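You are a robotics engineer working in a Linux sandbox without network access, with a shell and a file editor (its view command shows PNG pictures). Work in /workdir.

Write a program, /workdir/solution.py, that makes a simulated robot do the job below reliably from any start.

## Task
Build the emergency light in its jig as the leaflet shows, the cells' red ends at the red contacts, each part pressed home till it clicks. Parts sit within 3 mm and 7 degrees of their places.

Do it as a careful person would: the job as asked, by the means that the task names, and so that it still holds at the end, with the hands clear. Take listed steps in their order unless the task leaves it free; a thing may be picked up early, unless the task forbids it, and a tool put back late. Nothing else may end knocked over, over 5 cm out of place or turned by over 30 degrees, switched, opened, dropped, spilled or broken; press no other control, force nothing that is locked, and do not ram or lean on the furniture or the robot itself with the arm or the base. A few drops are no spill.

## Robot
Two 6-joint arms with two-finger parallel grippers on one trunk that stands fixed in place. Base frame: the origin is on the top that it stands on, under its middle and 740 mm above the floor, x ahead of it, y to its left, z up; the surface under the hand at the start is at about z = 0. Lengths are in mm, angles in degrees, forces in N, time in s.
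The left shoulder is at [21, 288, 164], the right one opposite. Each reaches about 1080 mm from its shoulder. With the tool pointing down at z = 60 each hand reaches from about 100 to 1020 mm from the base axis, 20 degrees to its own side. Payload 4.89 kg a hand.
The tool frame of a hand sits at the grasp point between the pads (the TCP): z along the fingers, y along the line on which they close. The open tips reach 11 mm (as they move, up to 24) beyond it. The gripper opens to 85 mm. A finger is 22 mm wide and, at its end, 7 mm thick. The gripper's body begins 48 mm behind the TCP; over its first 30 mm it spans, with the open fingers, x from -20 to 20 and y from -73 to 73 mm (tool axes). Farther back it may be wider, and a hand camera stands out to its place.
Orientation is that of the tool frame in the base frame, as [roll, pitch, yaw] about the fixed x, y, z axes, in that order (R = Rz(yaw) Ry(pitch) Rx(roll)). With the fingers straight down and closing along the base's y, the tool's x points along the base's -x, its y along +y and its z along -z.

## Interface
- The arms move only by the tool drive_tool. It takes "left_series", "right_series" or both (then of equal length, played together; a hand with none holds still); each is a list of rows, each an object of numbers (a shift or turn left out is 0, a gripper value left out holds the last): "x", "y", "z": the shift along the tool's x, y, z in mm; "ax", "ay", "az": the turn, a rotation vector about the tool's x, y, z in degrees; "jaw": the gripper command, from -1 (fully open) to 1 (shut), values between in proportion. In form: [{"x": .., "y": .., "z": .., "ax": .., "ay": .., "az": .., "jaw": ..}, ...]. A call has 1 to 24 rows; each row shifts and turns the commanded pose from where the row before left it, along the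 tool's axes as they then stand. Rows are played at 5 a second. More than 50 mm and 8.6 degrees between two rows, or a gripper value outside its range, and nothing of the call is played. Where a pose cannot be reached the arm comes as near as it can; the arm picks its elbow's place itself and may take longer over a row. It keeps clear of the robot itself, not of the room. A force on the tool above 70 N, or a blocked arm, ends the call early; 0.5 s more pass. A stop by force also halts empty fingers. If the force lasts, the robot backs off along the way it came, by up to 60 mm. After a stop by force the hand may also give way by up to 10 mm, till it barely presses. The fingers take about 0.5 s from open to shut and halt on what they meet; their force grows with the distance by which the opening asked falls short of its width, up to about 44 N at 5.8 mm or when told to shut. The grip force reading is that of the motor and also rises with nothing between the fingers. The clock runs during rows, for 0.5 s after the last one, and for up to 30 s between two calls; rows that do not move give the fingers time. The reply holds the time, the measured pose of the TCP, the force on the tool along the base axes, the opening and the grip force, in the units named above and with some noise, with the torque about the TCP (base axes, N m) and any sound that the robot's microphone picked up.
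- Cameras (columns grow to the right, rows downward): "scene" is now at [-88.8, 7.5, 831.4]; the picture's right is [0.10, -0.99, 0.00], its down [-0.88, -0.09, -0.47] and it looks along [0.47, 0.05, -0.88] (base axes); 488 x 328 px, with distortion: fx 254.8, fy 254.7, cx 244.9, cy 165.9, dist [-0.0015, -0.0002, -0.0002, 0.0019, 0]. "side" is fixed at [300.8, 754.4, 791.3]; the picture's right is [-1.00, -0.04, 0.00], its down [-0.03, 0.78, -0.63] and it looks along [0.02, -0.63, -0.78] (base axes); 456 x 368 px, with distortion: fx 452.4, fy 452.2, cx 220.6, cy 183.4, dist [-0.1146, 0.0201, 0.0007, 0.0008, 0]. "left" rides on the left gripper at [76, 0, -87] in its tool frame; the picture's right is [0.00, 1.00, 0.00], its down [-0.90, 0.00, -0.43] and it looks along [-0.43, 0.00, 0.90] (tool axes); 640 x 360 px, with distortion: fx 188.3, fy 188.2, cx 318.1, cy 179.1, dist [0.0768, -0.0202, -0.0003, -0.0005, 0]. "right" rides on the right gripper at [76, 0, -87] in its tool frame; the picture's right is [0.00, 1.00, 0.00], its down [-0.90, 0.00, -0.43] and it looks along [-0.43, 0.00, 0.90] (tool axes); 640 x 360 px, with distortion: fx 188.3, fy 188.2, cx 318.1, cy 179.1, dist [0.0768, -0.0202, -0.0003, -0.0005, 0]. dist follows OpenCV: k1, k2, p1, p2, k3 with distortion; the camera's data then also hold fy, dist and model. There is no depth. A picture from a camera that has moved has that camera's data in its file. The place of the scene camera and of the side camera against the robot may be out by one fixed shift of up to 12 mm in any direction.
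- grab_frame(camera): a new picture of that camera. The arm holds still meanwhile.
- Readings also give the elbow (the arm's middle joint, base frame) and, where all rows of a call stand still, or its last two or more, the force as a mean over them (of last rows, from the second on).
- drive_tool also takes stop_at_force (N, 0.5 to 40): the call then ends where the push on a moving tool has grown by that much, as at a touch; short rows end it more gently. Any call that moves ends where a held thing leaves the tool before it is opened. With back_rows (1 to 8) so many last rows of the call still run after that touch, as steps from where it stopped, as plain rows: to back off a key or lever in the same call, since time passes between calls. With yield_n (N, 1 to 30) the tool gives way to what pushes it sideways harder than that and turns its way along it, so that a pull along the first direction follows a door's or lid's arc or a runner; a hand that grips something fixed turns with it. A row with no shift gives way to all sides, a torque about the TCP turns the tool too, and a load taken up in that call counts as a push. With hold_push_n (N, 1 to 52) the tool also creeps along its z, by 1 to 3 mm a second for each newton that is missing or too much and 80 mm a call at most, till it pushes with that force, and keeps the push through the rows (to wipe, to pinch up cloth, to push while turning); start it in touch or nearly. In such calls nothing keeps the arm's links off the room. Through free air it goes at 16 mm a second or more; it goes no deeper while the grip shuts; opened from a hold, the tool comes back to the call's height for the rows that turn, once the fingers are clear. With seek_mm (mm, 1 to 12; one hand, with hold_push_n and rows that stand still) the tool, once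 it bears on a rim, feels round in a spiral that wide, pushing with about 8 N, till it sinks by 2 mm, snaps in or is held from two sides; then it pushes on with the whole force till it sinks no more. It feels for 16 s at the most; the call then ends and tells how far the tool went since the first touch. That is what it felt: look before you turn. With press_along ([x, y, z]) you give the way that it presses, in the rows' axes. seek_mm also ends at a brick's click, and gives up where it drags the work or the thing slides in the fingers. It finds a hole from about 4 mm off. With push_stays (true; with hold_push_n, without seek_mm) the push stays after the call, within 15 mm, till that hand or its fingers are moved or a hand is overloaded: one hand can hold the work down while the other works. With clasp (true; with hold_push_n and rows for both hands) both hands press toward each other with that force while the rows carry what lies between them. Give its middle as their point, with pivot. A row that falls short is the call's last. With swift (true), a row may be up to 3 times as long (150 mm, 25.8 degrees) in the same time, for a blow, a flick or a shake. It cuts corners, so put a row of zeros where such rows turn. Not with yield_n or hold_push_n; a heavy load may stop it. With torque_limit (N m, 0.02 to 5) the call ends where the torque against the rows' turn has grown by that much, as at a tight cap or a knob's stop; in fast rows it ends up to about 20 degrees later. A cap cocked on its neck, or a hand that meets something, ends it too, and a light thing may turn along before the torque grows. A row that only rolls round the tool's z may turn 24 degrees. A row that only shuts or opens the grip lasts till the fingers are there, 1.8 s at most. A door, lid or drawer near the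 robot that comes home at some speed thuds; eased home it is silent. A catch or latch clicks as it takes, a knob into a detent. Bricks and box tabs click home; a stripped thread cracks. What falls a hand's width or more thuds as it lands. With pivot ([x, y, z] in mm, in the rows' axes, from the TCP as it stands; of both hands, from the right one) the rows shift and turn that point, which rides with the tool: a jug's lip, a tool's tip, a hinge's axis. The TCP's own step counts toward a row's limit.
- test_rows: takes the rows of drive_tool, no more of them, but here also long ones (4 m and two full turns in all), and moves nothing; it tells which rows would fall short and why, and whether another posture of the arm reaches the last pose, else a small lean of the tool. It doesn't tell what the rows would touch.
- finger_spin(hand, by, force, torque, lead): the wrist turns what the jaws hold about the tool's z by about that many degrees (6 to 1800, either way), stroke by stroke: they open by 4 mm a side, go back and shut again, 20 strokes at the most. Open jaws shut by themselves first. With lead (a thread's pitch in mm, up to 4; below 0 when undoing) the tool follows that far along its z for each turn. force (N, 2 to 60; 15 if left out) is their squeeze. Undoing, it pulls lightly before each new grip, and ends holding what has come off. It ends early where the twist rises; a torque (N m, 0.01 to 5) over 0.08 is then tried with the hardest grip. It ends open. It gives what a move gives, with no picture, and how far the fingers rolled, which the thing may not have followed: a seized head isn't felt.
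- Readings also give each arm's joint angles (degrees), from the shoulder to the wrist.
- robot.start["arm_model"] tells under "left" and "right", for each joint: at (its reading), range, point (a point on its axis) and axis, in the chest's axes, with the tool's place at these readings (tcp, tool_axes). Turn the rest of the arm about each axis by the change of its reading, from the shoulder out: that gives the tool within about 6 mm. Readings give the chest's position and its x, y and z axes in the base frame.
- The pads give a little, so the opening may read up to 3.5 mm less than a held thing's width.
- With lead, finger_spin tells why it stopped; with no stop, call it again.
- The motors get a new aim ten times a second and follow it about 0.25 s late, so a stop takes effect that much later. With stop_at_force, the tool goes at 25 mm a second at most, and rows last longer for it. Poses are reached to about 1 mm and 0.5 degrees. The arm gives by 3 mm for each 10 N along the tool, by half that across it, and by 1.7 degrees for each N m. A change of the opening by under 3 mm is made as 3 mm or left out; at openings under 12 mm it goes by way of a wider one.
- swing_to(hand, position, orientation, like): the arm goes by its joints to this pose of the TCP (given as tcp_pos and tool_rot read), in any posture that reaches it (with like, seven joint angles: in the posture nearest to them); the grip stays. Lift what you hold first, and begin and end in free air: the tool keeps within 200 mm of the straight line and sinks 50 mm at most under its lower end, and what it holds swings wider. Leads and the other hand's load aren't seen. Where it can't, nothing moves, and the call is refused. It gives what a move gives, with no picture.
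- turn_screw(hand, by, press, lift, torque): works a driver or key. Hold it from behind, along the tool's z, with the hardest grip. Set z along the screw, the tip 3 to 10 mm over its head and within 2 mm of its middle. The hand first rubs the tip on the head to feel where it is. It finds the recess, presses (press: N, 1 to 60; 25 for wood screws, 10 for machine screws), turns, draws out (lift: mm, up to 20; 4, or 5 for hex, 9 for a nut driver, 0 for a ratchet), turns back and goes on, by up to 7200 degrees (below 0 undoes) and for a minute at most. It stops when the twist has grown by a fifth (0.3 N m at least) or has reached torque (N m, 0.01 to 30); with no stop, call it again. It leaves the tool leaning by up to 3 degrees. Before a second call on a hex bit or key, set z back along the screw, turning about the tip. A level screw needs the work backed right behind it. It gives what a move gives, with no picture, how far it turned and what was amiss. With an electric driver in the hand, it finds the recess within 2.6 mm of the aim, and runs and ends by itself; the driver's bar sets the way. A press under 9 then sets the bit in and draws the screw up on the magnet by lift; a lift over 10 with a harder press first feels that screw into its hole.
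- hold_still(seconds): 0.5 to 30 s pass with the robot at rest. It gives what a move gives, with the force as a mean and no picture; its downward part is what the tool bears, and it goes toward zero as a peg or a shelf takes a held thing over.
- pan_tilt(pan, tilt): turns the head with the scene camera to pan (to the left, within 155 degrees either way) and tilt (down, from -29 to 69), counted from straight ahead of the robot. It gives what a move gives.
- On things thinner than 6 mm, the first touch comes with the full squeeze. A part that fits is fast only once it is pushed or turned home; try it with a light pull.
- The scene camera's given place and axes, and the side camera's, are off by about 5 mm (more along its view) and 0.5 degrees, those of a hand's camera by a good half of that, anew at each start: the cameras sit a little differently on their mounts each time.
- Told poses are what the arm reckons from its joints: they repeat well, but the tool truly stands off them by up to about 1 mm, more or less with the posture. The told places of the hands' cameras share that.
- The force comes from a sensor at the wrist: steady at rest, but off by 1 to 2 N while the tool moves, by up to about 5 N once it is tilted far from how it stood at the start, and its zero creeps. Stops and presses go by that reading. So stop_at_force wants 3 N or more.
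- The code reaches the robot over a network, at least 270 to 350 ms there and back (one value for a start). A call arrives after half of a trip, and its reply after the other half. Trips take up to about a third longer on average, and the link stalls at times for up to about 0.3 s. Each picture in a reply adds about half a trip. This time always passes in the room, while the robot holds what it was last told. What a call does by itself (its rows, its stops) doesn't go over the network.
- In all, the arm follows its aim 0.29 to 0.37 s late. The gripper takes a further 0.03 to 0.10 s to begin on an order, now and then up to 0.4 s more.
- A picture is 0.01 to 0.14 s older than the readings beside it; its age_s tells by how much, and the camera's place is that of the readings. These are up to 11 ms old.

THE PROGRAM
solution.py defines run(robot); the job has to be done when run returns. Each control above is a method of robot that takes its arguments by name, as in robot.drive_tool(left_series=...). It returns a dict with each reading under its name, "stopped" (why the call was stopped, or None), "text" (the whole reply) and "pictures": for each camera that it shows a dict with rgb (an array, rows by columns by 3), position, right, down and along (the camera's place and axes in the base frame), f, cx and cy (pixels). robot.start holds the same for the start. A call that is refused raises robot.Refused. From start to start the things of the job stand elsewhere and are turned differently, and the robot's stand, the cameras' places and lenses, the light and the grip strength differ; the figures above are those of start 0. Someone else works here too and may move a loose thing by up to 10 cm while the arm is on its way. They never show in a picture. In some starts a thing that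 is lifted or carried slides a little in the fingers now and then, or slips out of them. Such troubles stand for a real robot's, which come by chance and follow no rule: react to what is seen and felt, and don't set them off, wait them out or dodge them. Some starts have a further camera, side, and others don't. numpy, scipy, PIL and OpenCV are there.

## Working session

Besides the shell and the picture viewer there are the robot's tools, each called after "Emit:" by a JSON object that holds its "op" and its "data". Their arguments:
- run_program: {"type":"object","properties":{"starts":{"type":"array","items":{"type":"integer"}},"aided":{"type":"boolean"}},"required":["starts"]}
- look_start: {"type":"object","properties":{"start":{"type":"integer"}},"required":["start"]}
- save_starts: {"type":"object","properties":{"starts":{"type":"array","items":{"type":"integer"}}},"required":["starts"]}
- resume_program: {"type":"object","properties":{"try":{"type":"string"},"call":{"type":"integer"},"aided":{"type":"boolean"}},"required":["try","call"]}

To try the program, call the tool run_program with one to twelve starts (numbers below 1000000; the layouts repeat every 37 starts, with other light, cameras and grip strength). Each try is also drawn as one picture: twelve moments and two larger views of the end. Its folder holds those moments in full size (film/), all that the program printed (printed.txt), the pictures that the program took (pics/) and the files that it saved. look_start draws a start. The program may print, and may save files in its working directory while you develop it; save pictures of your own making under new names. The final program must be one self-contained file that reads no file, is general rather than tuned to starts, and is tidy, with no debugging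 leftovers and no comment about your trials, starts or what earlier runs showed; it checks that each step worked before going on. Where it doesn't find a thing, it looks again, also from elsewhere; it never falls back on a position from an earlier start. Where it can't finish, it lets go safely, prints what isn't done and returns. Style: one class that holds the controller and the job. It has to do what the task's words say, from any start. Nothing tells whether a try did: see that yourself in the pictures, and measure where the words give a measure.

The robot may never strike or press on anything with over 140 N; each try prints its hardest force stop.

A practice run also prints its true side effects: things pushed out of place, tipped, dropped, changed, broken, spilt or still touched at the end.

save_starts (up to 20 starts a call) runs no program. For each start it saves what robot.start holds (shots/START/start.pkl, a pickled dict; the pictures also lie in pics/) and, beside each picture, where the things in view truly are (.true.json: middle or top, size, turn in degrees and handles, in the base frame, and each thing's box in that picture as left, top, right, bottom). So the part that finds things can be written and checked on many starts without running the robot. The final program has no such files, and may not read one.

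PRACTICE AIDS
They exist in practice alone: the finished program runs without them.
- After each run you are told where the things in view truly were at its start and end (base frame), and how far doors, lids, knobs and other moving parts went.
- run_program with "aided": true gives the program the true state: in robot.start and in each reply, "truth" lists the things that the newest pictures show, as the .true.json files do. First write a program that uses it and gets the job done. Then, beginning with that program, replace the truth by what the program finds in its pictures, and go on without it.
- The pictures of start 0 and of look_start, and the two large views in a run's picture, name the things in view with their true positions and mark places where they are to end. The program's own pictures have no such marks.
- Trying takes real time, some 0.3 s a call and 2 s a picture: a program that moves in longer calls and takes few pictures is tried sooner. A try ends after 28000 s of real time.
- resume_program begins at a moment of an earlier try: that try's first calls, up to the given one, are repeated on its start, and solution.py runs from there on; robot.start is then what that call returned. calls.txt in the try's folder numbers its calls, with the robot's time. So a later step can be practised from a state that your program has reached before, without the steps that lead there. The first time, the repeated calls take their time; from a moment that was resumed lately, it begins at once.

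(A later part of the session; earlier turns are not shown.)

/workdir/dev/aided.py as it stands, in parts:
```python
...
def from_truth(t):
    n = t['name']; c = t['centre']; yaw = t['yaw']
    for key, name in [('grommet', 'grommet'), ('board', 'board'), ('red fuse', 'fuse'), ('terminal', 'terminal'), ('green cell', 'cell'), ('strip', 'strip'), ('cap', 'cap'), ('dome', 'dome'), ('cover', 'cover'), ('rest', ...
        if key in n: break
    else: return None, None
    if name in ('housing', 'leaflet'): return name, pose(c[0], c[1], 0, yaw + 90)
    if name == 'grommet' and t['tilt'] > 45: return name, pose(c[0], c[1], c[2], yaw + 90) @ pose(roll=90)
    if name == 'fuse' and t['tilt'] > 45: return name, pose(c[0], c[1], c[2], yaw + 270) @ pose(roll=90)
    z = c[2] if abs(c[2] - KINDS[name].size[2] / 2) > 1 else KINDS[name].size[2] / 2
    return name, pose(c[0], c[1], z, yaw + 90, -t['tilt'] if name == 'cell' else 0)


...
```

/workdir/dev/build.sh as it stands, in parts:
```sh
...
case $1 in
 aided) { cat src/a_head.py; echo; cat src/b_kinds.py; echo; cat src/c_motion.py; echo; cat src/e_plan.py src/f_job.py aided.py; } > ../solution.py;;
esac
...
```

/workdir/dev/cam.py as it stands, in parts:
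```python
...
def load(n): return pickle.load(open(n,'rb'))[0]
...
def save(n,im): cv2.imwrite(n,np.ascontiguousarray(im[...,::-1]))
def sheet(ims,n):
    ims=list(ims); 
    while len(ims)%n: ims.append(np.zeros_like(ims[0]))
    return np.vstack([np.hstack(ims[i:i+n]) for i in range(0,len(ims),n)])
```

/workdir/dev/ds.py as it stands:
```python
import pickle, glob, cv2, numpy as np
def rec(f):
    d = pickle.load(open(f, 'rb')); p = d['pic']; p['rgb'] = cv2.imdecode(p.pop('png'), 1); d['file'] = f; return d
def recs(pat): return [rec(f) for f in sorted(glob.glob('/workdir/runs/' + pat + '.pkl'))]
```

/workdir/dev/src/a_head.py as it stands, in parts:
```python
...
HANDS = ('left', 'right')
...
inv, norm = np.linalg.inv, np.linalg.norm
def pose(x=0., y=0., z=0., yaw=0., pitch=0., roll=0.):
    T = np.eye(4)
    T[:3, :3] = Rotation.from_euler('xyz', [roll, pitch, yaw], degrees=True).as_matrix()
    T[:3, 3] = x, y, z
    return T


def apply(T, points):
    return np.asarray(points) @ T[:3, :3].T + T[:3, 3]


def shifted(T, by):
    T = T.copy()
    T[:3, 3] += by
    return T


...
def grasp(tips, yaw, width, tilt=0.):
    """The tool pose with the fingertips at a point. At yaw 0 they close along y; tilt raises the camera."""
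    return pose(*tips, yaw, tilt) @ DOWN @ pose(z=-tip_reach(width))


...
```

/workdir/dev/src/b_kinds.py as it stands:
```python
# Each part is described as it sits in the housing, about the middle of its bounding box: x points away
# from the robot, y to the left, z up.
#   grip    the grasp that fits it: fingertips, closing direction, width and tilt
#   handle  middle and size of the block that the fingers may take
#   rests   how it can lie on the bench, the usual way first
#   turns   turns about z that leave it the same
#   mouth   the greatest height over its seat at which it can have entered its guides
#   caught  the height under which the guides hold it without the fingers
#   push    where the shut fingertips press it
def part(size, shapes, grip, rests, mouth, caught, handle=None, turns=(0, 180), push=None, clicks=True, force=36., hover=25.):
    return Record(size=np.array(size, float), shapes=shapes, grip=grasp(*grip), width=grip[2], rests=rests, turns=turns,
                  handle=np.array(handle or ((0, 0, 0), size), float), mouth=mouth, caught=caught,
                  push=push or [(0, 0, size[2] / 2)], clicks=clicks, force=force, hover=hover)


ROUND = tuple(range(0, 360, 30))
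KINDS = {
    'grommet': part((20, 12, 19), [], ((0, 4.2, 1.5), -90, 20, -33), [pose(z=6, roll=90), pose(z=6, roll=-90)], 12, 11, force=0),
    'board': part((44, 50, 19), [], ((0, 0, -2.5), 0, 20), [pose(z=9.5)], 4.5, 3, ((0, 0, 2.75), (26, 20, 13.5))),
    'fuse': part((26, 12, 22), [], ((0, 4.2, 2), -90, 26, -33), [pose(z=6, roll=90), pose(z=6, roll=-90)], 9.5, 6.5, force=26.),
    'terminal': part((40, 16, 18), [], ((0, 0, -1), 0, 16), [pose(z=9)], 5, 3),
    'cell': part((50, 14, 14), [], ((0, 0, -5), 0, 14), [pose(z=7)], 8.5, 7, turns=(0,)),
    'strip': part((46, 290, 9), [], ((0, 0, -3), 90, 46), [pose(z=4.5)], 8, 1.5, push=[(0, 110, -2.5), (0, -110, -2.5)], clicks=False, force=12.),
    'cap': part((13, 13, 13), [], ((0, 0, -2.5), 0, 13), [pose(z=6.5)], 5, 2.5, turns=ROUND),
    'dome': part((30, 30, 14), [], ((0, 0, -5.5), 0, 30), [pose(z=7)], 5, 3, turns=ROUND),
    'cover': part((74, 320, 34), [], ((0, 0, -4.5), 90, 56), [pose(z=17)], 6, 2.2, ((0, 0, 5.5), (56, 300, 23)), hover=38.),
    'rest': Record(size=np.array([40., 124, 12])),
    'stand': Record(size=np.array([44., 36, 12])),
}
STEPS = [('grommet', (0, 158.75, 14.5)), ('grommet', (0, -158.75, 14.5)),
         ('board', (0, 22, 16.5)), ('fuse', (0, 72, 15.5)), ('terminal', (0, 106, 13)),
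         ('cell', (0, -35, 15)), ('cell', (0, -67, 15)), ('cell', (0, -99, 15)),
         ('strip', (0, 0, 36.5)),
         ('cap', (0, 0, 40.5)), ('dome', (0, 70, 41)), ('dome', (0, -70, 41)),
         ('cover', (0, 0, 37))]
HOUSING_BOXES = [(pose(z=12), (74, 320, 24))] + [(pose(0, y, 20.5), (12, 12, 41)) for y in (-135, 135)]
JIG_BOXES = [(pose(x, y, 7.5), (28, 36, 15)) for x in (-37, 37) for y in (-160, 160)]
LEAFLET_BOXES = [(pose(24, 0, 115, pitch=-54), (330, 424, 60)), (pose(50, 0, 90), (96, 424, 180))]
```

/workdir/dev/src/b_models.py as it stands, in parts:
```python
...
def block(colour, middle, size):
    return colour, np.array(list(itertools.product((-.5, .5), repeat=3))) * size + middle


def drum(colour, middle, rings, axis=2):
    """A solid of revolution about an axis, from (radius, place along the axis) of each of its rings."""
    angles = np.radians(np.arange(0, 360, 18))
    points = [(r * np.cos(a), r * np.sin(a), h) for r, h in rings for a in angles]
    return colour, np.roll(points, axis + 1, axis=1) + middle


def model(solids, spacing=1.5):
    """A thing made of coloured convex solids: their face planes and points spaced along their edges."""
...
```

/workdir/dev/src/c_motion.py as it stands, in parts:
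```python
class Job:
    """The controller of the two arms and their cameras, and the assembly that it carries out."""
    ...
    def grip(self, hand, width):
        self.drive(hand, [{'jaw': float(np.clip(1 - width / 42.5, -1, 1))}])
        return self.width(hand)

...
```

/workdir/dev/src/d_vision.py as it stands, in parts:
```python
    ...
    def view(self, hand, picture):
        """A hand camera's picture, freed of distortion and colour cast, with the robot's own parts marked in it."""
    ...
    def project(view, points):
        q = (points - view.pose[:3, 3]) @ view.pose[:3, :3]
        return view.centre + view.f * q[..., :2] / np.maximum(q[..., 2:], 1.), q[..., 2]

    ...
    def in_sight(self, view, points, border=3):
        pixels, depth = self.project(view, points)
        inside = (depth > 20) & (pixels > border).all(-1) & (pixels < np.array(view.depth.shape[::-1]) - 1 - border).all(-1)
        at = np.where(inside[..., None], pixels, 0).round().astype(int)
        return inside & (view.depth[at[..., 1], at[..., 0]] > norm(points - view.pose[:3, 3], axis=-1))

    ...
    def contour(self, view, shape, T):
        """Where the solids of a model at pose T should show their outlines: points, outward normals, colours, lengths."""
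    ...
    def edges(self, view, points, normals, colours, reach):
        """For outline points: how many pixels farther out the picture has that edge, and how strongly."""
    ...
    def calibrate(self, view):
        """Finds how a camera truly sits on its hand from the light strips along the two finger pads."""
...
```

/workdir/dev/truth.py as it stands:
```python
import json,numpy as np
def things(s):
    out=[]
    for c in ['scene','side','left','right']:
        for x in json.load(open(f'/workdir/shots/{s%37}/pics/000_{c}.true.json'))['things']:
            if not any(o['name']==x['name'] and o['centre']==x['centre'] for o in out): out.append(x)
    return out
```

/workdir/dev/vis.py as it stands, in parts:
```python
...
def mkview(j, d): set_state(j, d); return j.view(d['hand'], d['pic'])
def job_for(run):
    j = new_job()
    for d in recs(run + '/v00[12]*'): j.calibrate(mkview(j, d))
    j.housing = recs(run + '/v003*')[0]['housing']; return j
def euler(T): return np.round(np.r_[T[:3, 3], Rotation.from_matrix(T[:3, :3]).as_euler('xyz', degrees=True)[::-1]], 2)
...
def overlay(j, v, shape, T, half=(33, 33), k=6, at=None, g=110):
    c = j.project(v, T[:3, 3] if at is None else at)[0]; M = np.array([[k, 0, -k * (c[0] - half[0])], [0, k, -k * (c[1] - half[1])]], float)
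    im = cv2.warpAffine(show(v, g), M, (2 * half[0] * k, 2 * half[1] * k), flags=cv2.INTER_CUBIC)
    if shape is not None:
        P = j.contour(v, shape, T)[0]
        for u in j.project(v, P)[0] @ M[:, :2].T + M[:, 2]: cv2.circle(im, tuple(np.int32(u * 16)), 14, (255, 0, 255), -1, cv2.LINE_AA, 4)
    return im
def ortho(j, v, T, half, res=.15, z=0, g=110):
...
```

View /workdir/pics/a.png

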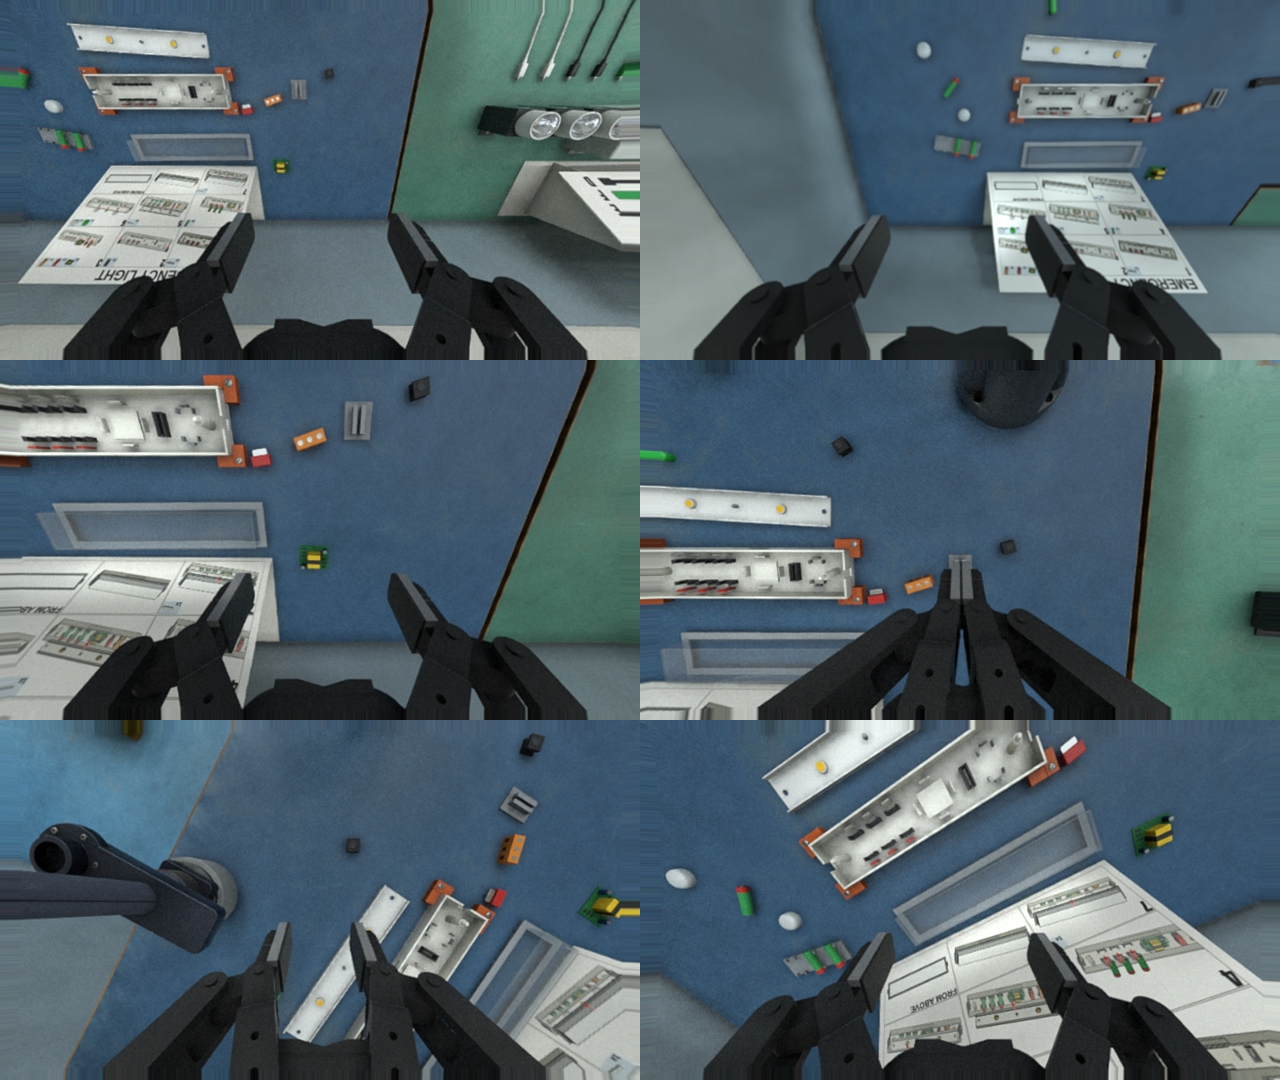

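```bash
cd /workdir/dev; export OMP_NUM_THREADS=1
python3 - <<'E'
s=open('src/b_kinds.py').read()
old=s[s.index("# Each part is"):s.index("STEPS = ")]
new='''# Each part is described as it sits in the housing, about the middle of its bounding box: x points away
# from the robot, y to the left, z up.
SOLIDS = {
    'grommet': [block(BLACK, (0, y, 0), (20, 3, 19)) for y in (-4.5, 4.5)] + [block(BLACK, (0, 0, 2), (12, 6, 15))],
    'board': [block(GREEN, (0, 0, -8.5), (44, 50, 2)), block(YELLOW, (0, 0, 1), (24.5, 20, 17)), block(BLACK, (0, 0, 1.1), (7, 21, 17.2))]
    + [drum(GREY, (15 * k, -18 * k, 0), [(4, -7.5), (4, 3)]) for k in (-1, 1)],
    'fuse': [block(RED, (0, 0, 4), (26, 12, 14)), block(WHITE, (0, 0, -7), (20, 2, 8))],
    'terminal': [block(ORANGE, (0, 0, 0), (40, 16, 18))] + [drum(WHITE, (x, 0, 9), [(3.3, -1), (3.3, .2)]) for x in (-13, 0, 13)],
    'cell': [drum(GREEN, (0, 0, 0), [(7, -25), (7, 16.5)], 0), drum(RED, (0, 0, 0), [(7, 16.5), (7, 25)], 0)],
    'strip': [block(WHITE, (0, 0, -3.5), (46, 290, 2))] + [block(WHITE, (x, 0, 0), (2, 290, 9)) for x in (-22, 22)]
    + [drum(YELLOW, (0, y, 0), [(5.5, -2.5), (5.5, 3)]) for y in (-70, 70)],
    'cap': [drum(GREEN, (0, 0, 0), [(6.5, -6.5), (6.5, 3), (4, 6.5)])],
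    'dome': [drum(WHITE, (0, 0, 0), [(15, -7), (15, 1), (13, 3.8), (9, 6), (3, 7)])],
    'cover': [block(GREY, (x, 0, -10), (11, 320, 8)) for x in (-31.5, 31.5)] + [block(GREY, (0, y, -10), (74, 10, 8)) for y in (-155, 155)],
    'rest': [block(GREY, (0, 0, -3.5), (40, 124, 5))],
    'stand': [block(GREY, (0, 0, -4.5), (44, 36, 3))],
}


#   grip    the grasp that fits it: fingertips, closing direction, width and tilt
#   rests   how it can lie on the bench, the usual way first
#   mouth   the greatest height over its seat at which it can have entered its guides
#   caught  the height under which the guides hold it without the fingers
#   handle  middle and size of the block that the fingers may take
#   across  the axes along which the fingers may close on that block
#   turns   turns about z that leave it the same
#   push    where the shut fingertips press it
def part(name, count, size, grip=((0, 0, 0), 0, 0), rests=(), mouth=0., caught=0., handle=None, across=(0, 1, 2), turns=(0, 180),
         push=None, clicks=True, force=36., hover=25.):
    return name, Record(shape=model(SOLIDS[name], max(1.5, max(size) / 80)), count=count, size=np.array(size, float), grip=grasp(*grip), width=grip[2],
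                        rests=rests or [pose(z=size[2] / 2)], mouth=mouth, caught=caught, across=across, turns=turns,
                        handle=np.array(handle or ((0, 0, 0), size), float), push=push or [(0, 0, size[2] / 2)],
                        clicks=clicks, force=force, hover=hover)


ROUND = tuple(range(0, 360, 30))
ON_A_SIDE = [pose(z=6, roll=90), pose(z=6, roll=-90)]
KINDS = dict([
    part('strip', 1, (46, 290, 9), ((0, 0, -3), 90, 46), (), 8, 1.5, push=[(0, 110, -2.5), (0, -110, -2.5)], clicks=False, force=12.),
    part('cover', 1, (74, 320, 34), ((0, 0, -4.5), 90, 56), (), 6, 2.2, ((0, 0, 5.5), (56, 300, 23)), hover=38.),
    part('board', 1, (44, 50, 19), ((0, 0, -2.5), 90, 24.5), (), 4.5, 3, ((0, 0, 2.75), (24.5, 20, 13.5)), across=(0,)),
    part('cell', 3, (50, 14, 14), ((0, 0, -5), 0, 14), (), 8.5, 7, across=(1,), turns=(0,)),
    part('terminal', 1, (40, 16, 18), ((0, 0, -1), 0, 16), (), 5, 3),
    part('fuse', 1, (26, 12, 22), ((0, 4.2, 2), -90, 26, -33), ON_A_SIDE, 9.5, 6.5, force=26.),
    part('dome', 2, (30, 30, 14), ((0, 0, -5.5), 0, 30), (), 5, 3, turns=ROUND),
    part('rest', 1, (40, 124, 12)),
    part('stand', 1, (44, 36, 12)),
    part('grommet', 2, (20, 12, 19), ((0, 4.2, 1.5), -90, 20, -33), ON_A_SIDE, 12, 11, force=0),
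    part('cap', 1, (13, 13, 13), ((0, 0, -2.5), 0, 13), (), 5, 2.5, turns=ROUND),
])
HOUSING = model([block(WHITE, (0, 0, 1.75), (74, 320, 3.5))] + [block(WHITE, (x, 0, 12), (2.5, 320, 24)) for x in (-35.75, 35.75)]
                + [block(WHITE, (x, y, 12), (30.5, 2.5, 24)) for x in (-21.75, 21.75) for y in (-158.75, 158.75)]
                + [block(WHITE, (0, y, 4.5), (14, 2.5, 9)) for y in (-158.75, 158.75)]
                + [block(BLACK, (0, 72, 8), (27, 9.5, 9.4))], 2.5)
'''
s=s.replace(old,new)
open('src/b_kinds.py','w').write(s)
E
sed -i "s/return name, pose(c\[0\], c\[1\], z, yaw + 90, -t\['tilt'\] if name == 'cell' else 0)/return name, pose(c[0], c[1], z, yaw + 90)/" aided.py
cat > /tmp/x.py <<'E'
exec(open('vis.py').read())
j=job_for('018_start0'); ims=[]
for d in recs('018_start0/v*inspect*'):
    v=mkview(j,d); name,T=d['thing']
    c=[from_truth(t)[1] for t in d['truth'] if from_truth(t)[0]==name]
    T=min(c,key=lambda P:norm(P[:3,3]-T[:3,3])); k=KINDS[name]
    f=j.fit([v],k.shape,T,(4,4,.01,.01,.01,8))
    print(d['file'][-26:],euler(inv(pose(*T[:3,3]))@f.pose@inv(pose(*T[:3,3]))@pose(*T[:3,3])@inv(inv(pose(*T[:3,3]))@T))[3:4],np.round(f.pose[:3,3]-T[:3,3],1),round(f.support,2),round(f.length))
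    big=name in('strip','cover')
    if not big: ims.append(overlay(j,v,k.shape,f.pose,(40,40),3))
cam.save('../pics/a.png', cam.sheet(ims,5))
E
python3 - < /tmp/x.py
```

```text
0/v012_inspect_grommet.pkl [-0.69] [ 0.6 -1.1  0. ] 0.9 136
0/v015_inspect_grommet.pkl [0.7] [ 0.2 -0.2  0. ] 0.94 143
0/v019_inspect_grommet.pkl [-0.09] [0.6 0.2 0. ] 0.87 133
0/v022_inspect_grommet.pkl [-0.3] [0.6 0.1 0. ] 0.91 138
rt0/v026_inspect_board.pkl [0.05] [-0.3  0.2  0. ] 0.7 289
rt0/v028_inspect_board.pkl [-0.15] [ 0.1 -0.   0. ] 0.71 298
rt0/v030_inspect_board.pkl [0.63] [-0.1  0.2  0. ] 0.71 296
art0/v034_inspect_fuse.pkl [0.15] [ 0.4 -0.4 -0. ] 0.87 102
art0/v037_inspect_fuse.pkl [-0.24] [ 0.5  0.  -0. ] 0.92 126
/v041_inspect_terminal.pkl [-0.31] [ 0.1 -0.5 -0. ] 0.95 197
art0/v045_inspect_cell.pkl [0.01] [-1.4  0.7 -0. ] 0.8 128
art0/v049_inspect_cell.pkl [-0.28] [ 1.8 -1.3 -0. ] 0.84 140
art0/v053_inspect_cell.pkl [-0.28] [-0.7  0.2 -0. ] 0.78 125
rt0/v057_inspect_strip.pkl [-0.2] [ 0.1 -0.5  0. ] 0.83 529
tart0/v062_inspect_cap.pkl [-0.03] [-0.2  0.1 -0. ] 0.97 47
art0/v066_inspect_dome.pkl [0.49] [ 0.4 -0.1  0. ] 0.89 97
art0/v070_inspect_dome.pkl [0.67] [0.3 0.1 0. ] 0.86 95
art0/v073_inspect_dome.pkl [-0.12] [ 0.5 -0.3  0. ] 0.86 93
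rt0/v077_inspect_cover.pkl [0.56] [ 0.  -2.9  0. ] 0.76 719
```

View /workdir/pics/a.png

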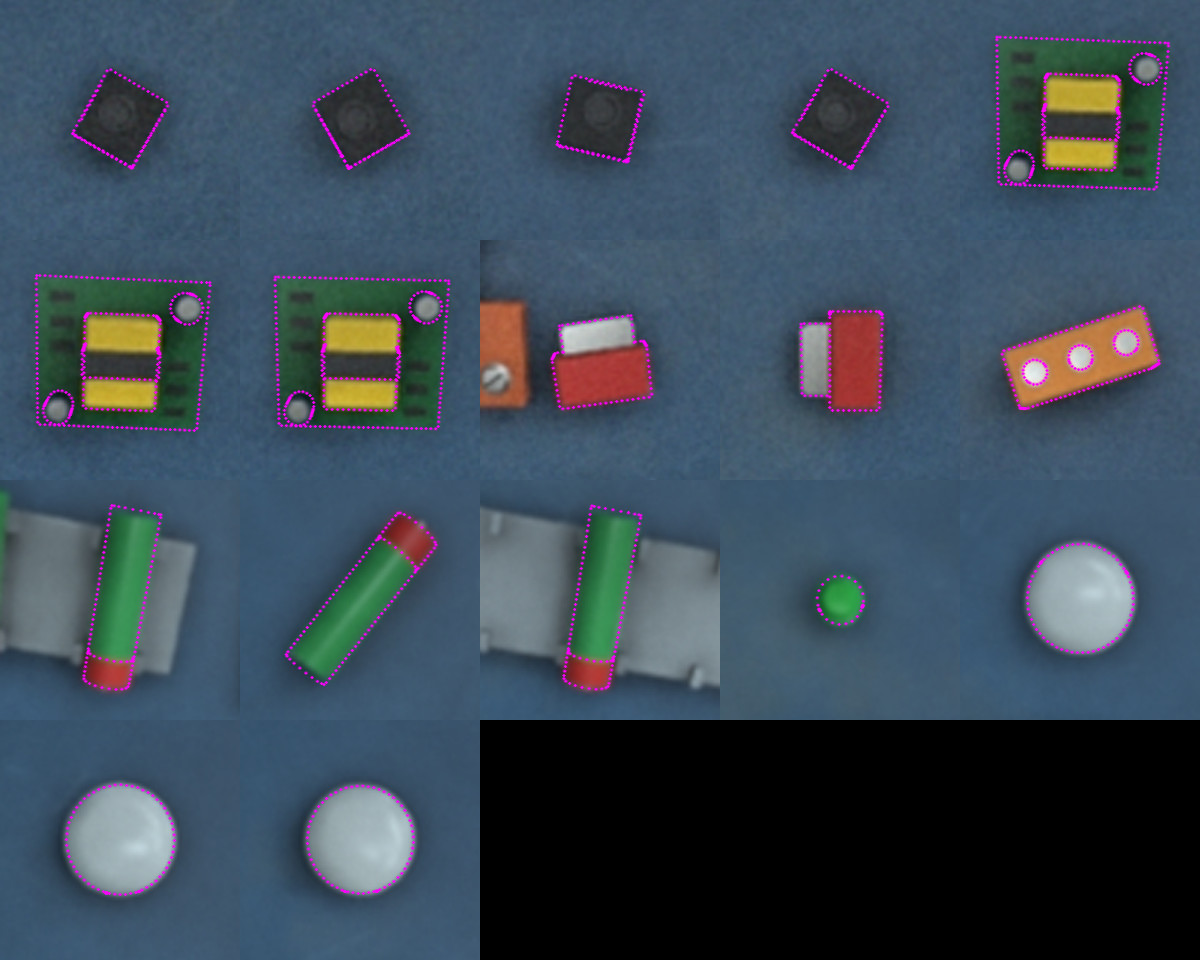

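```bash
cd /workdir/dev; export OMP_NUM_THREADS=1
cat > resid.py <<'E'
exec(open('vis.py').read())
import collections
def truthpose(d,name,near):
    c=[from_truth(t)[1] for t in d['truth'] if from_truth(t)[0]==name]
    return min(c,key=lambda P:norm(P[:3,3]-near[:3,3])) if c else None
def resid(j,v,shape,T,acc,reach=3):
    P,N,C,L=j.contour(v,shape,T)
    if not len(P): return
    off,st,gain=j.edges(v,P,N,C,reach); loc=apply(inv(T),P); n=N@T[:3,:3]
    for p,nn,c,o,s,g in zip(loc,n,C,off,st,gain):
        a=np.argmax(abs(nn))
        if abs(nn[a])>.85: acc[(int(c),'xyz'[a]+'-+'[int(nn[a]>0)],int(round(p[a]/3)*3))].append((o/norm(g),s,p[a]))
def report(acc):
    for k in sorted(acc):
        a=np.array(acc[k]); g=a[a[:,1]>.3]
        if len(a)>12: print('  ',k,len(a),'at %.1f'%a[:,2].mean(),'off %.2f sd %.2f'%(np.median(g[:,0]),g[:,0].std()) if len(g) else '', 'str %.2f'%a[:,1].mean())
E
cat > /tmp/x.py <<'E'
exec(open('resid.py').read())
j=job_for('018_start0')
for name in KINDS:
    acc=collections.defaultdict(list)
    for d in recs(f'018_start0/v*inspect_{name}')+recs(f'018_start0/v*standoff_{name}'):
        v=mkview(j,d); T=truthpose(d,name,d['thing'][1])
        if T is not None: resid(j,v,KINDS[name].shape,T,acc)
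    print(name); report(acc)
acc=collections.defaultdict(list)
for d in recs(f'018_start0/v*housing_')+recs(f'018_start0/v*hover_grommet')+recs(f'018_start0/v*done_grommet'):
    v=mkview(j,d); resid(j,v,HOUSING,d['housing'],acc)
print('housing'); report(acc)
E
python3 - < /tmp/x.py
```

```text
strip
   (2, 'x+', 6) 18 at 5.2 off 0.19 sd 0.60 str 1.00
   (2, 'x-', -6) 20 at -5.2 off -1.21 sd 0.41 str 1.00
   (4, 'x+', 24) 133 at 23.0 off 1.02 sd 0.43 str 1.00
   (4, 'x-', -24) 229 at -23.0 off -0.08 sd 0.39 str 1.00
   (4, 'y-', -144) 13 at -145.0 off 0.45 sd 0.06 str 1.00
cover
   (5, 'x+', -27) 141 at -26.0 off 0.21 sd 1.21 str 0.81
   (5, 'x+', 36) 157 at 37.0 off -1.05 sd 0.90 str 1.00
   (5, 'x-', -36) 159 at -37.0 off -0.07 sd 0.90 str 1.00
   (5, 'x-', 27) 145 at 26.0 off 0.11 sd 0.90 str 0.72
   (5, 'y-', -159) 24 at -160.0 off -1.47 sd 1.94 str 0.82
board
   (2, 'x+', 12) 52 at 12.2 off -0.32 sd 0.52 str 0.87
   (2, 'x-', -12) 65 at -12.3 off -0.28 sd 0.21 str 1.00
   (2, 'y+', 9) 129 at 10.0 off 0.46 sd 0.40 str 0.80
   (2, 'y-', -9) 162 at -10.0 off -0.06 sd 0.46 str 0.82
   (3, 'x+', 21) 132 at 22.0 off -0.39 sd 0.38 str 0.91
   (3, 'x-', -21) 171 at -22.0 off 0.03 sd 0.36 str 0.99
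   (3, 'y+', 24) 166 at 25.0 off 0.09 sd 0.31 str 0.96
   (3, 'y-', -24) 167 at -25.0 off -0.06 sd 0.28 str 0.96
   (5, 'x+', -12) 18 at -11.2 off -1.32 sd 0.16 str 0.89
   (5, 'x+', 18) 15 at 18.7 off -1.20 sd 0.19 str 0.83
   (5, 'x-', -18) 39 at -18.8 off -1.00 sd 0.35 str 0.85
   (5, 'x-', 12) 18 at 11.2 off -2.70 sd 0.68 str 0.78
   (5, 'y+', -15) 64 at -14.2 off -1.22 sd 0.56 str 0.85
   (5, 'y+', 21) 42 at 21.8 off -1.01 sd 1.22 str 0.92
   (5, 'y-', -21) 51 at -21.8 off -1.29 sd 0.40 str 0.87
   (5, 'y-', 15) 44 at 14.2 off -1.77 sd 0.52 str 0.76
   (6, 'x+', 3) 70 at 3.5 off 0.38 sd 0.19 str 1.00
   (6, 'x-', -3) 14 at -3.5 off 0.84 sd 0.08 str 1.00
   (6, 'y+', 9) 44 at 10.5 off -1.94 sd 0.34 str 0.51
   (6, 'y+', 12) 39 at 10.5 off 0.60 sd 1.28 str 0.31
   (6, 'y-', -12) 94 at -10.5 off 1.57 sd 2.07 str 0.22
cell
   (0, 'x+', 24) 26 at 25.0 off -1.40 sd 0.62 str 0.80
   (0, 'y+', 6) 45 at 7.0 off 0.06 sd 0.84 str 0.83
   (0, 'y-', -6) 44 at -7.0 off 0.08 sd 0.91 str 0.84
   (3, 'x+', 18) 22 at 16.5 off -1.48 sd 0.62 str 1.00
   (3, 'x-', -24) 33 at -25.0 off 0.06 sd 0.57 str 0.83
   (3, 'y+', 6) 178 at 7.0 off -0.18 sd 0.47 str 0.95
   (3, 'y-', -6) 176 at -7.0 off -0.37 sd 0.48 str 0.88
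terminal
   (1, 'x-', -21) 22 at -20.0 off -0.77 sd 0.23 str 1.00
   (1, 'y+', 9) 90 at 8.0 off -0.39 sd 0.27 str 1.00
   (1, 'y-', -9) 66 at -8.0 off -0.01 sd 0.20 str 0.99
   (4, 'y+', 3) 27 at 3.1 off -0.13 sd 0.59 str 1.00
   (4, 'y-', -3) 27 at -3.1 off 0.05 sd 0.36 str 1.00
fuse
   (0, 'x+', 12) 52 at 13.0 off -0.78 sd 0.45 str 1.00
   (0, 'x-', -12) 35 at -13.0 off 0.23 sd 0.19 str 0.99
   (0, 'z+', 12) 76 at 11.0 off -0.01 sd 0.30 str 0.99
   (0, 'z-', -3) 71 at -3.0 off -0.51 sd 0.35 str 0.98
   (4, 'x+', 9) 19 at 10.0 off -0.60 sd 0.59 str 1.00
   (4, 'x-', -9) 18 at -10.0 off 0.50 sd 0.42 str 1.00
   (4, 'z-', -12) 53 at -11.0 off -0.29 sd 0.46 str 0.99
dome
   (4, 'x+', 12) 18 at 12.8 off 0.64 sd 0.19 str 1.00
   (4, 'x+', 15) 57 at 14.5 off 0.66 sd 0.25 str 1.00
   (4, 'x-', -15) 56 at -14.4 off -0.12 sd 0.32 str 1.00
   (4, 'x-', -12) 20 at -12.8 off -0.03 sd 0.23 str 1.00
   (4, 'y+', 12) 18 at 12.8 off 0.11 sd 0.30 str 1.00
   (4, 'y+', 15) 47 at 14.5 off -0.03 sd 0.47 str 1.00
   (4, 'y-', -15) 51 at -14.5 off 0.54 sd 0.67 str 0.95
   (4, 'y-', -12) 20 at -12.8 off 0.42 sd 0.41 str 0.98
rest
stand
grommet
   (6, 'x+', 9) 195 at 10.0 off 0.50 sd 0.74 str 0.95
   (6, 'x-', -9) 151 at -10.0 off -0.01 sd 0.52 str 1.00
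   (6, 'z+', 9) 207 at 9.5 off 0.06 sd 0.46 str 0.99
   (6, 'z-', -9) 168 at -9.5 off 0.16 sd 0.48 str 1.00
cap
   (3, 'y-', -6) 13 at -6.1 off -0.40 sd 0.29 str 1.00
housing
   (4, 'x+', -6) 30 at -6.5 off -0.16 sd 0.70 str 0.63
   (4, 'x+', 36) 242 at 37.0 off 0.69 sd 0.34 str 1.00
   (4, 'x-', -36) 814 at -37.0 off -0.61 sd 0.49 str 0.95
   (4, 'x-', 6) 38 at 6.5 off -0.20 sd 0.88 str 0.53
   (4, 'y+', 159) 112 at 160.0 off 0.08 sd 0.27 str 0.80
   (4, 'y-', -159) 112 at -160.0 off 0.15 sd 0.43 str 0.85
   (4, 'z+', 24) 52 at 24.0 off 0.51 sd 0.33 str 0.99
   (6, 'x+', 12) 32 at 13.5 off 0.80 sd 0.32 str 1.00
   (6, 'x-', -12) 36 at -13.5 off 0.11 sd 0.49 str 1.00
   (6, 'y+', 78) 33 at 76.8 off 0.22 sd 0.56 str 1.00
   (6, 'y-', 66) 33 at 67.2 off 1.24 sd 0.32 str 0.94
```

```bash
cd /workdir/dev; export OMP_NUM_THREADS=1
python3 - <<'E'
s=open('src/b_kinds.py').read()
s=s.replace("block(BLACK, (0, 0, 1.1), (7, 21, 17.2))]","block(BLACK, (0, 0, 1.1), (8, 20.2, 17.2))]")
s=s.replace("[drum(GREY, (15 * k, -18 * k, 0), [(4, -7.5), (4, 3)]) for k in (-1, 1)]","[drum(GREY, (15 * k, -18 * k, 0), [(3, 2), (3, 3)]) for k in (-1, 1)]")
s=s.replace("[(7, -25), (7, 16.5)], 0), drum(RED, (0, 0, 0), [(7, 16.5), (7, 25)], 0)","[(6.9, -25), (6.9, 15.2)], 0), drum(RED, (0, 0, 0), [(6.9, 15.2), (6.9, 23.5)], 0)")
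s=s.replace("(27, 9.5, 9.4)","(28, 10.5, 9.4)")
open('src/b_kinds.py','w').write(s)
E
cat > /tmp/x.py <<'E'
exec(open('vis.py').read())
import collections
from truth import things
acc=collections.defaultdict(list)
probe={'grommet':[(0,6,0)],'board':[(8,0,9.5),(0,18,-7.5),(0,0,9.5)],'fuse':[(0,6,4),(0,1,-8)],'terminal':[(6.5,4,9)],'cell':[(-5,0,7),(19.5,0,7)],'strip':[(0,35,-2.5),(0,70,3)],'cap':[(0,0,6.5)],'dome':[(0,0,7)],'cover':[(0,0,17),(32,0,-6),(-32,0,-6)],'rest':[(0,0,-1),(0,55,-1)],'stand':[(0,13,-3)],'housing':[(0,-10,3),(44,168,14)],'leaflet':[(-80,0,22)]}
for s in range(37):
    st=pickle.load(open(f'../shots/{s}/start.pkl','rb')); j=Job(Record(start=st))
    for h in HANDS:
        v=j.view(h,st['pictures'][h]); j.calibrate(v); v=j.view(h,st['pictures'][h])
        for t in things(s):
            n,T=from_truth(t)
            for i,p in enumerate(probe.get(n,[])):
                P=apply(T,[p])
                if j.in_sight(v,P)[0] and norm(P[0]-v.pose[:3,3])<520 and not (P[0,0]>560 and n!='leaflet' and abs(P[0,1])<350):
                    u=j.project(v,P)[0][0].round().astype(int); acc[n,i].append(v.rgb[u[1],u[0]])
np.set_printoptions(precision=2,suppress=True)
for k in sorted(acc):
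    a=np.array(acc[k]); c=a/a.max(1)[:,None]
    print(k,len(a),'max',np.percentile(a.max(1),[10,50,90]),'r',np.percentile(c[:,0],[10,50,90]),'g',np.percentile(c[:,1],[10,50,90]),'b',np.percentile(c[:,2],[10,50,90]))
E
python3 - < /tmp/x.py
```

```text
('board', 0) 11 max [1.58 1.63 1.67] r [1. 1. 1.] g [0.89 0.91 0.92] b [0.33 0.38 0.44]
('board', 1) 10 max [0.5  0.57 0.69] r [0.55 0.68 0.82] g [1. 1. 1.] b [0.65 0.75 0.87]
('board', 2) 11 max [0.52 0.57 0.69] r [0.95 0.98 1.  ] g [0.94 0.99 1.  ] b [0.62 0.86 0.94]
('cap', 0) 14 max [1.39 1.55 1.8 ] r [0.34 0.42 0.49] g [1. 1. 1.] b [0.47 0.55 0.68]
('cell', 0) 70 max [1.06 1.21 1.37] r [0.39 0.47 0.53] g [1. 1. 1.] b [0.56 0.66 0.72]
('cell', 1) 69 max [1.13 1.35 1.55] r [1. 1. 1.] g [0.35 0.46 0.58] b [0.32 0.44 0.58]
('cover', 0) 49 max [1.1  1.16 1.21] r [0.69 0.71 0.75] g [0.85 0.86 0.88] b [1. 1. 1.]
('cover', 1) 51 max [1.23 1.32 1.45] r [0.86 0.88 0.91] g [0.95 0.96 0.97] b [1. 1. 1.]
('cover', 2) 47 max [1.3  1.43 1.57] r [0.84 0.88 0.9 ] g [0.94 0.96 0.97] b [1. 1. 1.]
('dome', 0) 17 max [1.7  1.77 1.82] r [0.86 0.89 0.91] g [0.96 0.97 0.99] b [1. 1. 1.]
('fuse', 0) 13 max [1.37 1.4  1.43] r [1. 1. 1.] g [0.37 0.42 0.47] b [0.35 0.41 0.47]
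('fuse', 1) 12 max [1.17 1.76 1.92] r [0.89 0.93 0.95] g [0.98 0.99 1.  ] b [1. 1. 1.]
('grommet', 0) 21 max [0.49 0.56 0.59] r [0.88 0.88 0.91] g [0.93 0.95 0.97] b [1. 1. 1.]
('housing', 0) 12 max [1.36 1.61 2.11] r [0.94 0.96 0.98] g [1. 1. 1.] b [0.97 0.98 0.99]
('housing', 1) 23 max [1.06 1.34 1.52] r [0.93 0.97 1.  ] g [0.85 0.98 0.99] b [0.78 1.   1.  ]
('leaflet', 0) 56 max [0.97 1.83 2.14] r [0.93 0.95 0.97] g [1. 1. 1.] b [0.96 0.98 1.  ]
('rest', 0) 19 max [1.14 1.3  1.36] r [0.45 0.83 0.89] g [0.94 0.96 1.  ] b [0.63 1.   1.  ]
('rest', 1) 24 max [1.1  1.27 1.38] r [0.83 0.86 0.9 ] g [0.94 0.95 0.96] b [1. 1. 1.]
('stand', 0) 6 max [1.03 1.06 1.24] r [0.88 0.89 0.9 ] g [0.95 0.96 0.96] b [1. 1. 1.]
('strip', 1) 1 max [1.82 1.82 1.82] r [1. 1. 1.] g [0.87 0.87 0.87] b [0.41 0.41 0.41]
('terminal', 0) 8 max [1.56 1.69 1.77] r [1. 1. 1.] g [0.66 0.68 0.72] b [0.36 0.39 0.46]
```

```bash
cd /workdir/dev; export OMP_NUM_THREADS=1
cat > /tmp/x.py <<'E'
exec(open('vis.py').read())
from truth import things
import collections
for s in range(0,37,3):
    th=[(from_truth(t),t) for t in things(s)]
    print(s,[(n,np.round(T[:3,3]).astype(int).tolist(),t['yaw']) for (n,T),t in th if n in('rest','stand','leaflet','housing')], [round(t['centre'][2],1) for (n,T),t in th if n=='cell'])
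j=job_for('018_start0'); ims=[]
d=recs('018_start0/v010*')[0]; v=mkview(j,d); a=ortho(j,v,d['housing']@pose(0,-90),(56,95),.25,12)
d=recs('018_start0/v011*')[0]; v=mkview(j,d); b=ortho(j,v,d['housing']@pose(0,90),(56,95),.25,12)
d=recs('018_start0/v053*')[0]; v=mkview(j,d); T=[T for n,T,_ in d['things'] if n=='rest'][0]; c=ortho(j,v,T@pose(z=-6),(56,95),.25,5)
d=recs('018_start0/v012*')[0]; v=mkview(j,d); T=[T for n,T,_ in d['things'] if n=='stand'][0]; e=ortho(j,v,T@pose(z=-6),(56,95),.25,3)
cam.save('../pics/a.png', cam.sheet([a,b,c,e],2))
E
python3 - < /tmp/x.py
```

```text
0 [('leaflet', [641, 8, 0], -90.0), ('rest', [464, -289, 6], -100.0), ('housing', [350, 20, 0], -90.0)] [13.0, 13.0, 7.0]
3 [('leaflet', [635, -4, 0], -91.0), ('stand', [345, 300, 6], -90.0), ('rest', [380, -315, 6], -90.0), ('housing', [350, -30, 0], -90.0)] [7.0, 7.0, 7.0]
6 [('rest', [278, -331, 6], -108.0), ('leaflet', [573, -22, 0], -90.0), ('housing', [300, -30, 0], -90.0)] [7.0, 7.0, 13.0]
9 [('leaflet', [630, 74, 0], -91.0), ('rest', [380, -215, 6], -90.0), ('stand', [345, 400, 6], -90.0)] [7.0, 7.0, 7.0]
12 [('leaflet', [635, -95, 0], -92.0), ('rest', [380, -365, 6], -90.0), ('housing', [350, -80, 0], -90.0)] [7.0, 7.0, 7.0]
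15 [('leaflet', [627, 39, 0], -88.0), ('rest', [423, -268, 6], -62.0), ('stand', [345, 350, 6], -90.0), ('housing', [350, 20, 0], -90.0)] [7.0, 13.0, 7.0]
18 [('leaflet', [639, 20, 0], -90.0), ('rest', [380, -265, 6], -90.0), ('housing', [350, 20, 0], -90.0), ('stand', [345, 350, 6], -90.0)] [7.0, 7.0, 7.0]
21 [('leaflet', [629, -7, 0], -88.0), ('housing', [350, -30, 0], -90.0), ('stand', [345, 300, 6], -90.0)] [7.0, 7.0, 7.0]
24 [('leaflet', [630, -201, 0], -89.0), ('stand', [345, 250, 6], -90.0), ('rest', [355, -342, 6], -83.0), ('housing', [350, -80, 0], -90.0)] [13.0, 7.0, 7.0]
27 [('leaflet', [628, -46, 0], -88.0), ('housing', [350, -80, 0], -90.0), ('rest', [385, -386, 6], -118.0), ('stand', [345, 250, 6], -90.0)] [7.0, 13.0, 7.0]
30 [('leaflet', [589, 103, 0], -90.0), ('rest', [329, -222, 6], -88.0), ('housing', [300, 70, 0], -90.0)] [7.0, 13.0, 7.0]
33 [('leaflet', [646, -45, 0], -91.0), ('rest', [363, -374, 6], -103.0), ('housing', [350, -80, 0], -90.0)] [7.0, 13.0, 7.0]
36 [('leaflet', [636, 137, 0], -93.0), ('rest', [390, -305, 6], -102.0), ('housing', [350, 20, 0], -90.0)] [7.0, 13.0, 7.0]
```

View /workdir/pics/a.png

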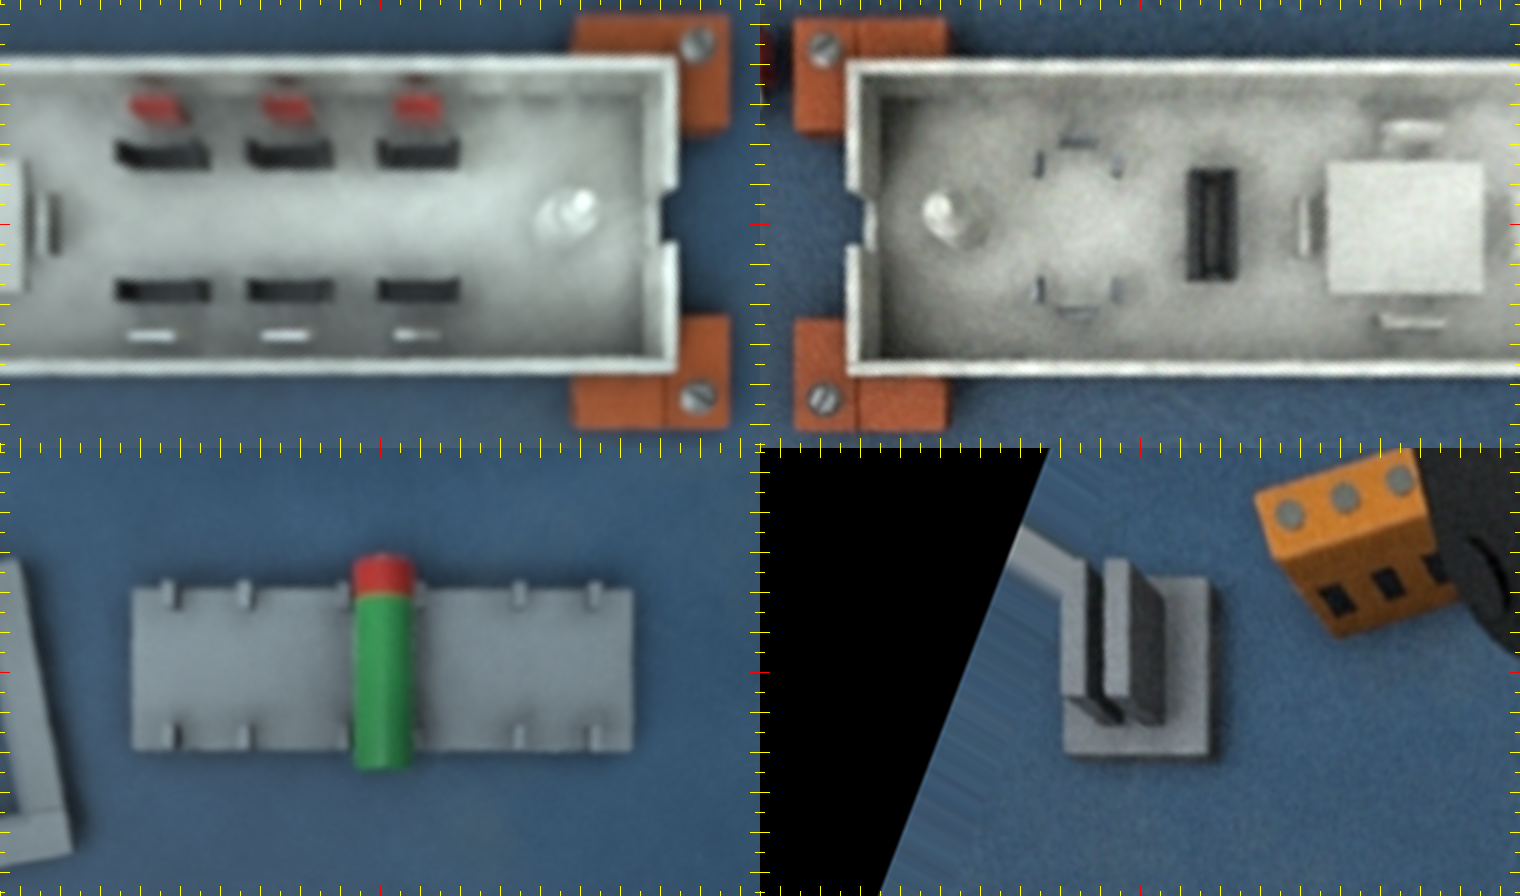

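```bash
cd /workdir/dev; export OMP_NUM_THREADS=1
cat > /tmp/x.py <<'E'
exec(open('resid.py').read())
j=job_for('018_start0'); ims=[]
for d in recs('018_start0/v*hover*'):
    v=mkview(j,d); name=d['load']['name']; k=KINDS[name]; T=v.tool@d['load']['held']
    f=j.fit([v],k.shape,T,(2,.5,.5,.3,3,.3),frame=shifted(v.tool,T[:3,3]-v.tool[:3,3]))
    Tt=truthpose(d,name,T)
    print(d['file'][-24:],euler(inv(v.tool)@f.pose@inv(T)@v.tool),'truth',None if Tt is None else np.round(v.tool[:3,:3].T@(Tt[:3,3]-T[:3,3]),1),round(f.support,2),round(f.length))
    if d['file'][-24:].count('v052')+d['file'].count('v051')+d['file'].count('v060')+d['file'].count('v055')+d['file'].count('v024')==0: ims.append(overlay(j,v,k.shape,f.pose,(80,64),3,at=v.tool[:3,3]+v.tool[:3,2]*18,g=100))
cam.save('../pics/a.png', cam.sheet(ims[:9],3)); cam.save('../pics/b.png', ims[-1])
E
python3 - < /tmp/x.py
```

```text
0/v017_hover_grommet.pkl [ 0.19 -0.   -0.07  0.01 -1.5  -0.01] truth [0.7 0.1 0.6] 0.79 40
0/v024_hover_grommet.pkl [-1.58  0.    0.04 -0.    2.71  0.  ] truth [ 0.9  0.1 -0.9] 0.75 38
rt0/v032_hover_board.pkl [-0.36  0.13  0.04  0.11 -2.58 -0.07] truth [ 0.  -0.   0.9] 0.65 140
art0/v039_hover_fuse.pkl [-3.74 -0.03  0.   -0.    5.71  0.01] truth [-0.2 -0.3 -0.6] 0.87 93
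/v043_hover_terminal.pkl [-1.98  0.1   0.31  0.02  2.06  0.01] truth [ 0.2 -0.2 -0.2] 0.85 113
art0/v047_hover_cell.pkl [-1.47  0.15  0.19 -0.01  5.03 -0.  ] truth [ 0.4 -0.2 -0.4] 0.56 50
art0/v051_hover_cell.pkl [-1.62  0.11 -0.08  0.04  0.03 -0.  ] truth [-0.2  0.2 -0.1] 0.7 60
art0/v055_hover_cell.pkl [-1.59  0.09  0.35  0.03  7.58 -0.  ] truth [-0.3 -0.4  1.2] 0.4 35
rt0/v059_hover_strip.pkl [-0.28  0.1   0.08  0.46  0.54  0.  ] truth [-0.   0.1  0.4] 0.87 417
rt0/v060_hover_strip.pkl [-0.37 -0.13  0.24  0.39  0.62  0.  ] truth [ 0.1 -0.1 -0.1] 0.87 412
tart0/v064_hover_cap.pkl [-0.07 -0.1   0.08 -0.   -1.2  -0.  ] truth [0.2 0.3 0.2] 0.88 30
art0/v068_hover_dome.pkl [-2.23  0.05 -0.01 -0.   -1.12 -0.  ] truth [ 0.4  0.6 -0.5] 0.36 33
art0/v075_hover_dome.pkl [-0.76  0.24 -0.23 -0.   -4.95 -0.  ] truth [-0.3  0.3  0. ] 0.37 34
rt0/v079_hover_cover.pkl [-0.05 -0.28  0.91 -0.37 -1.09  0.04] truth [ 0.2 -0.1 -0.4] 0.48 379
```

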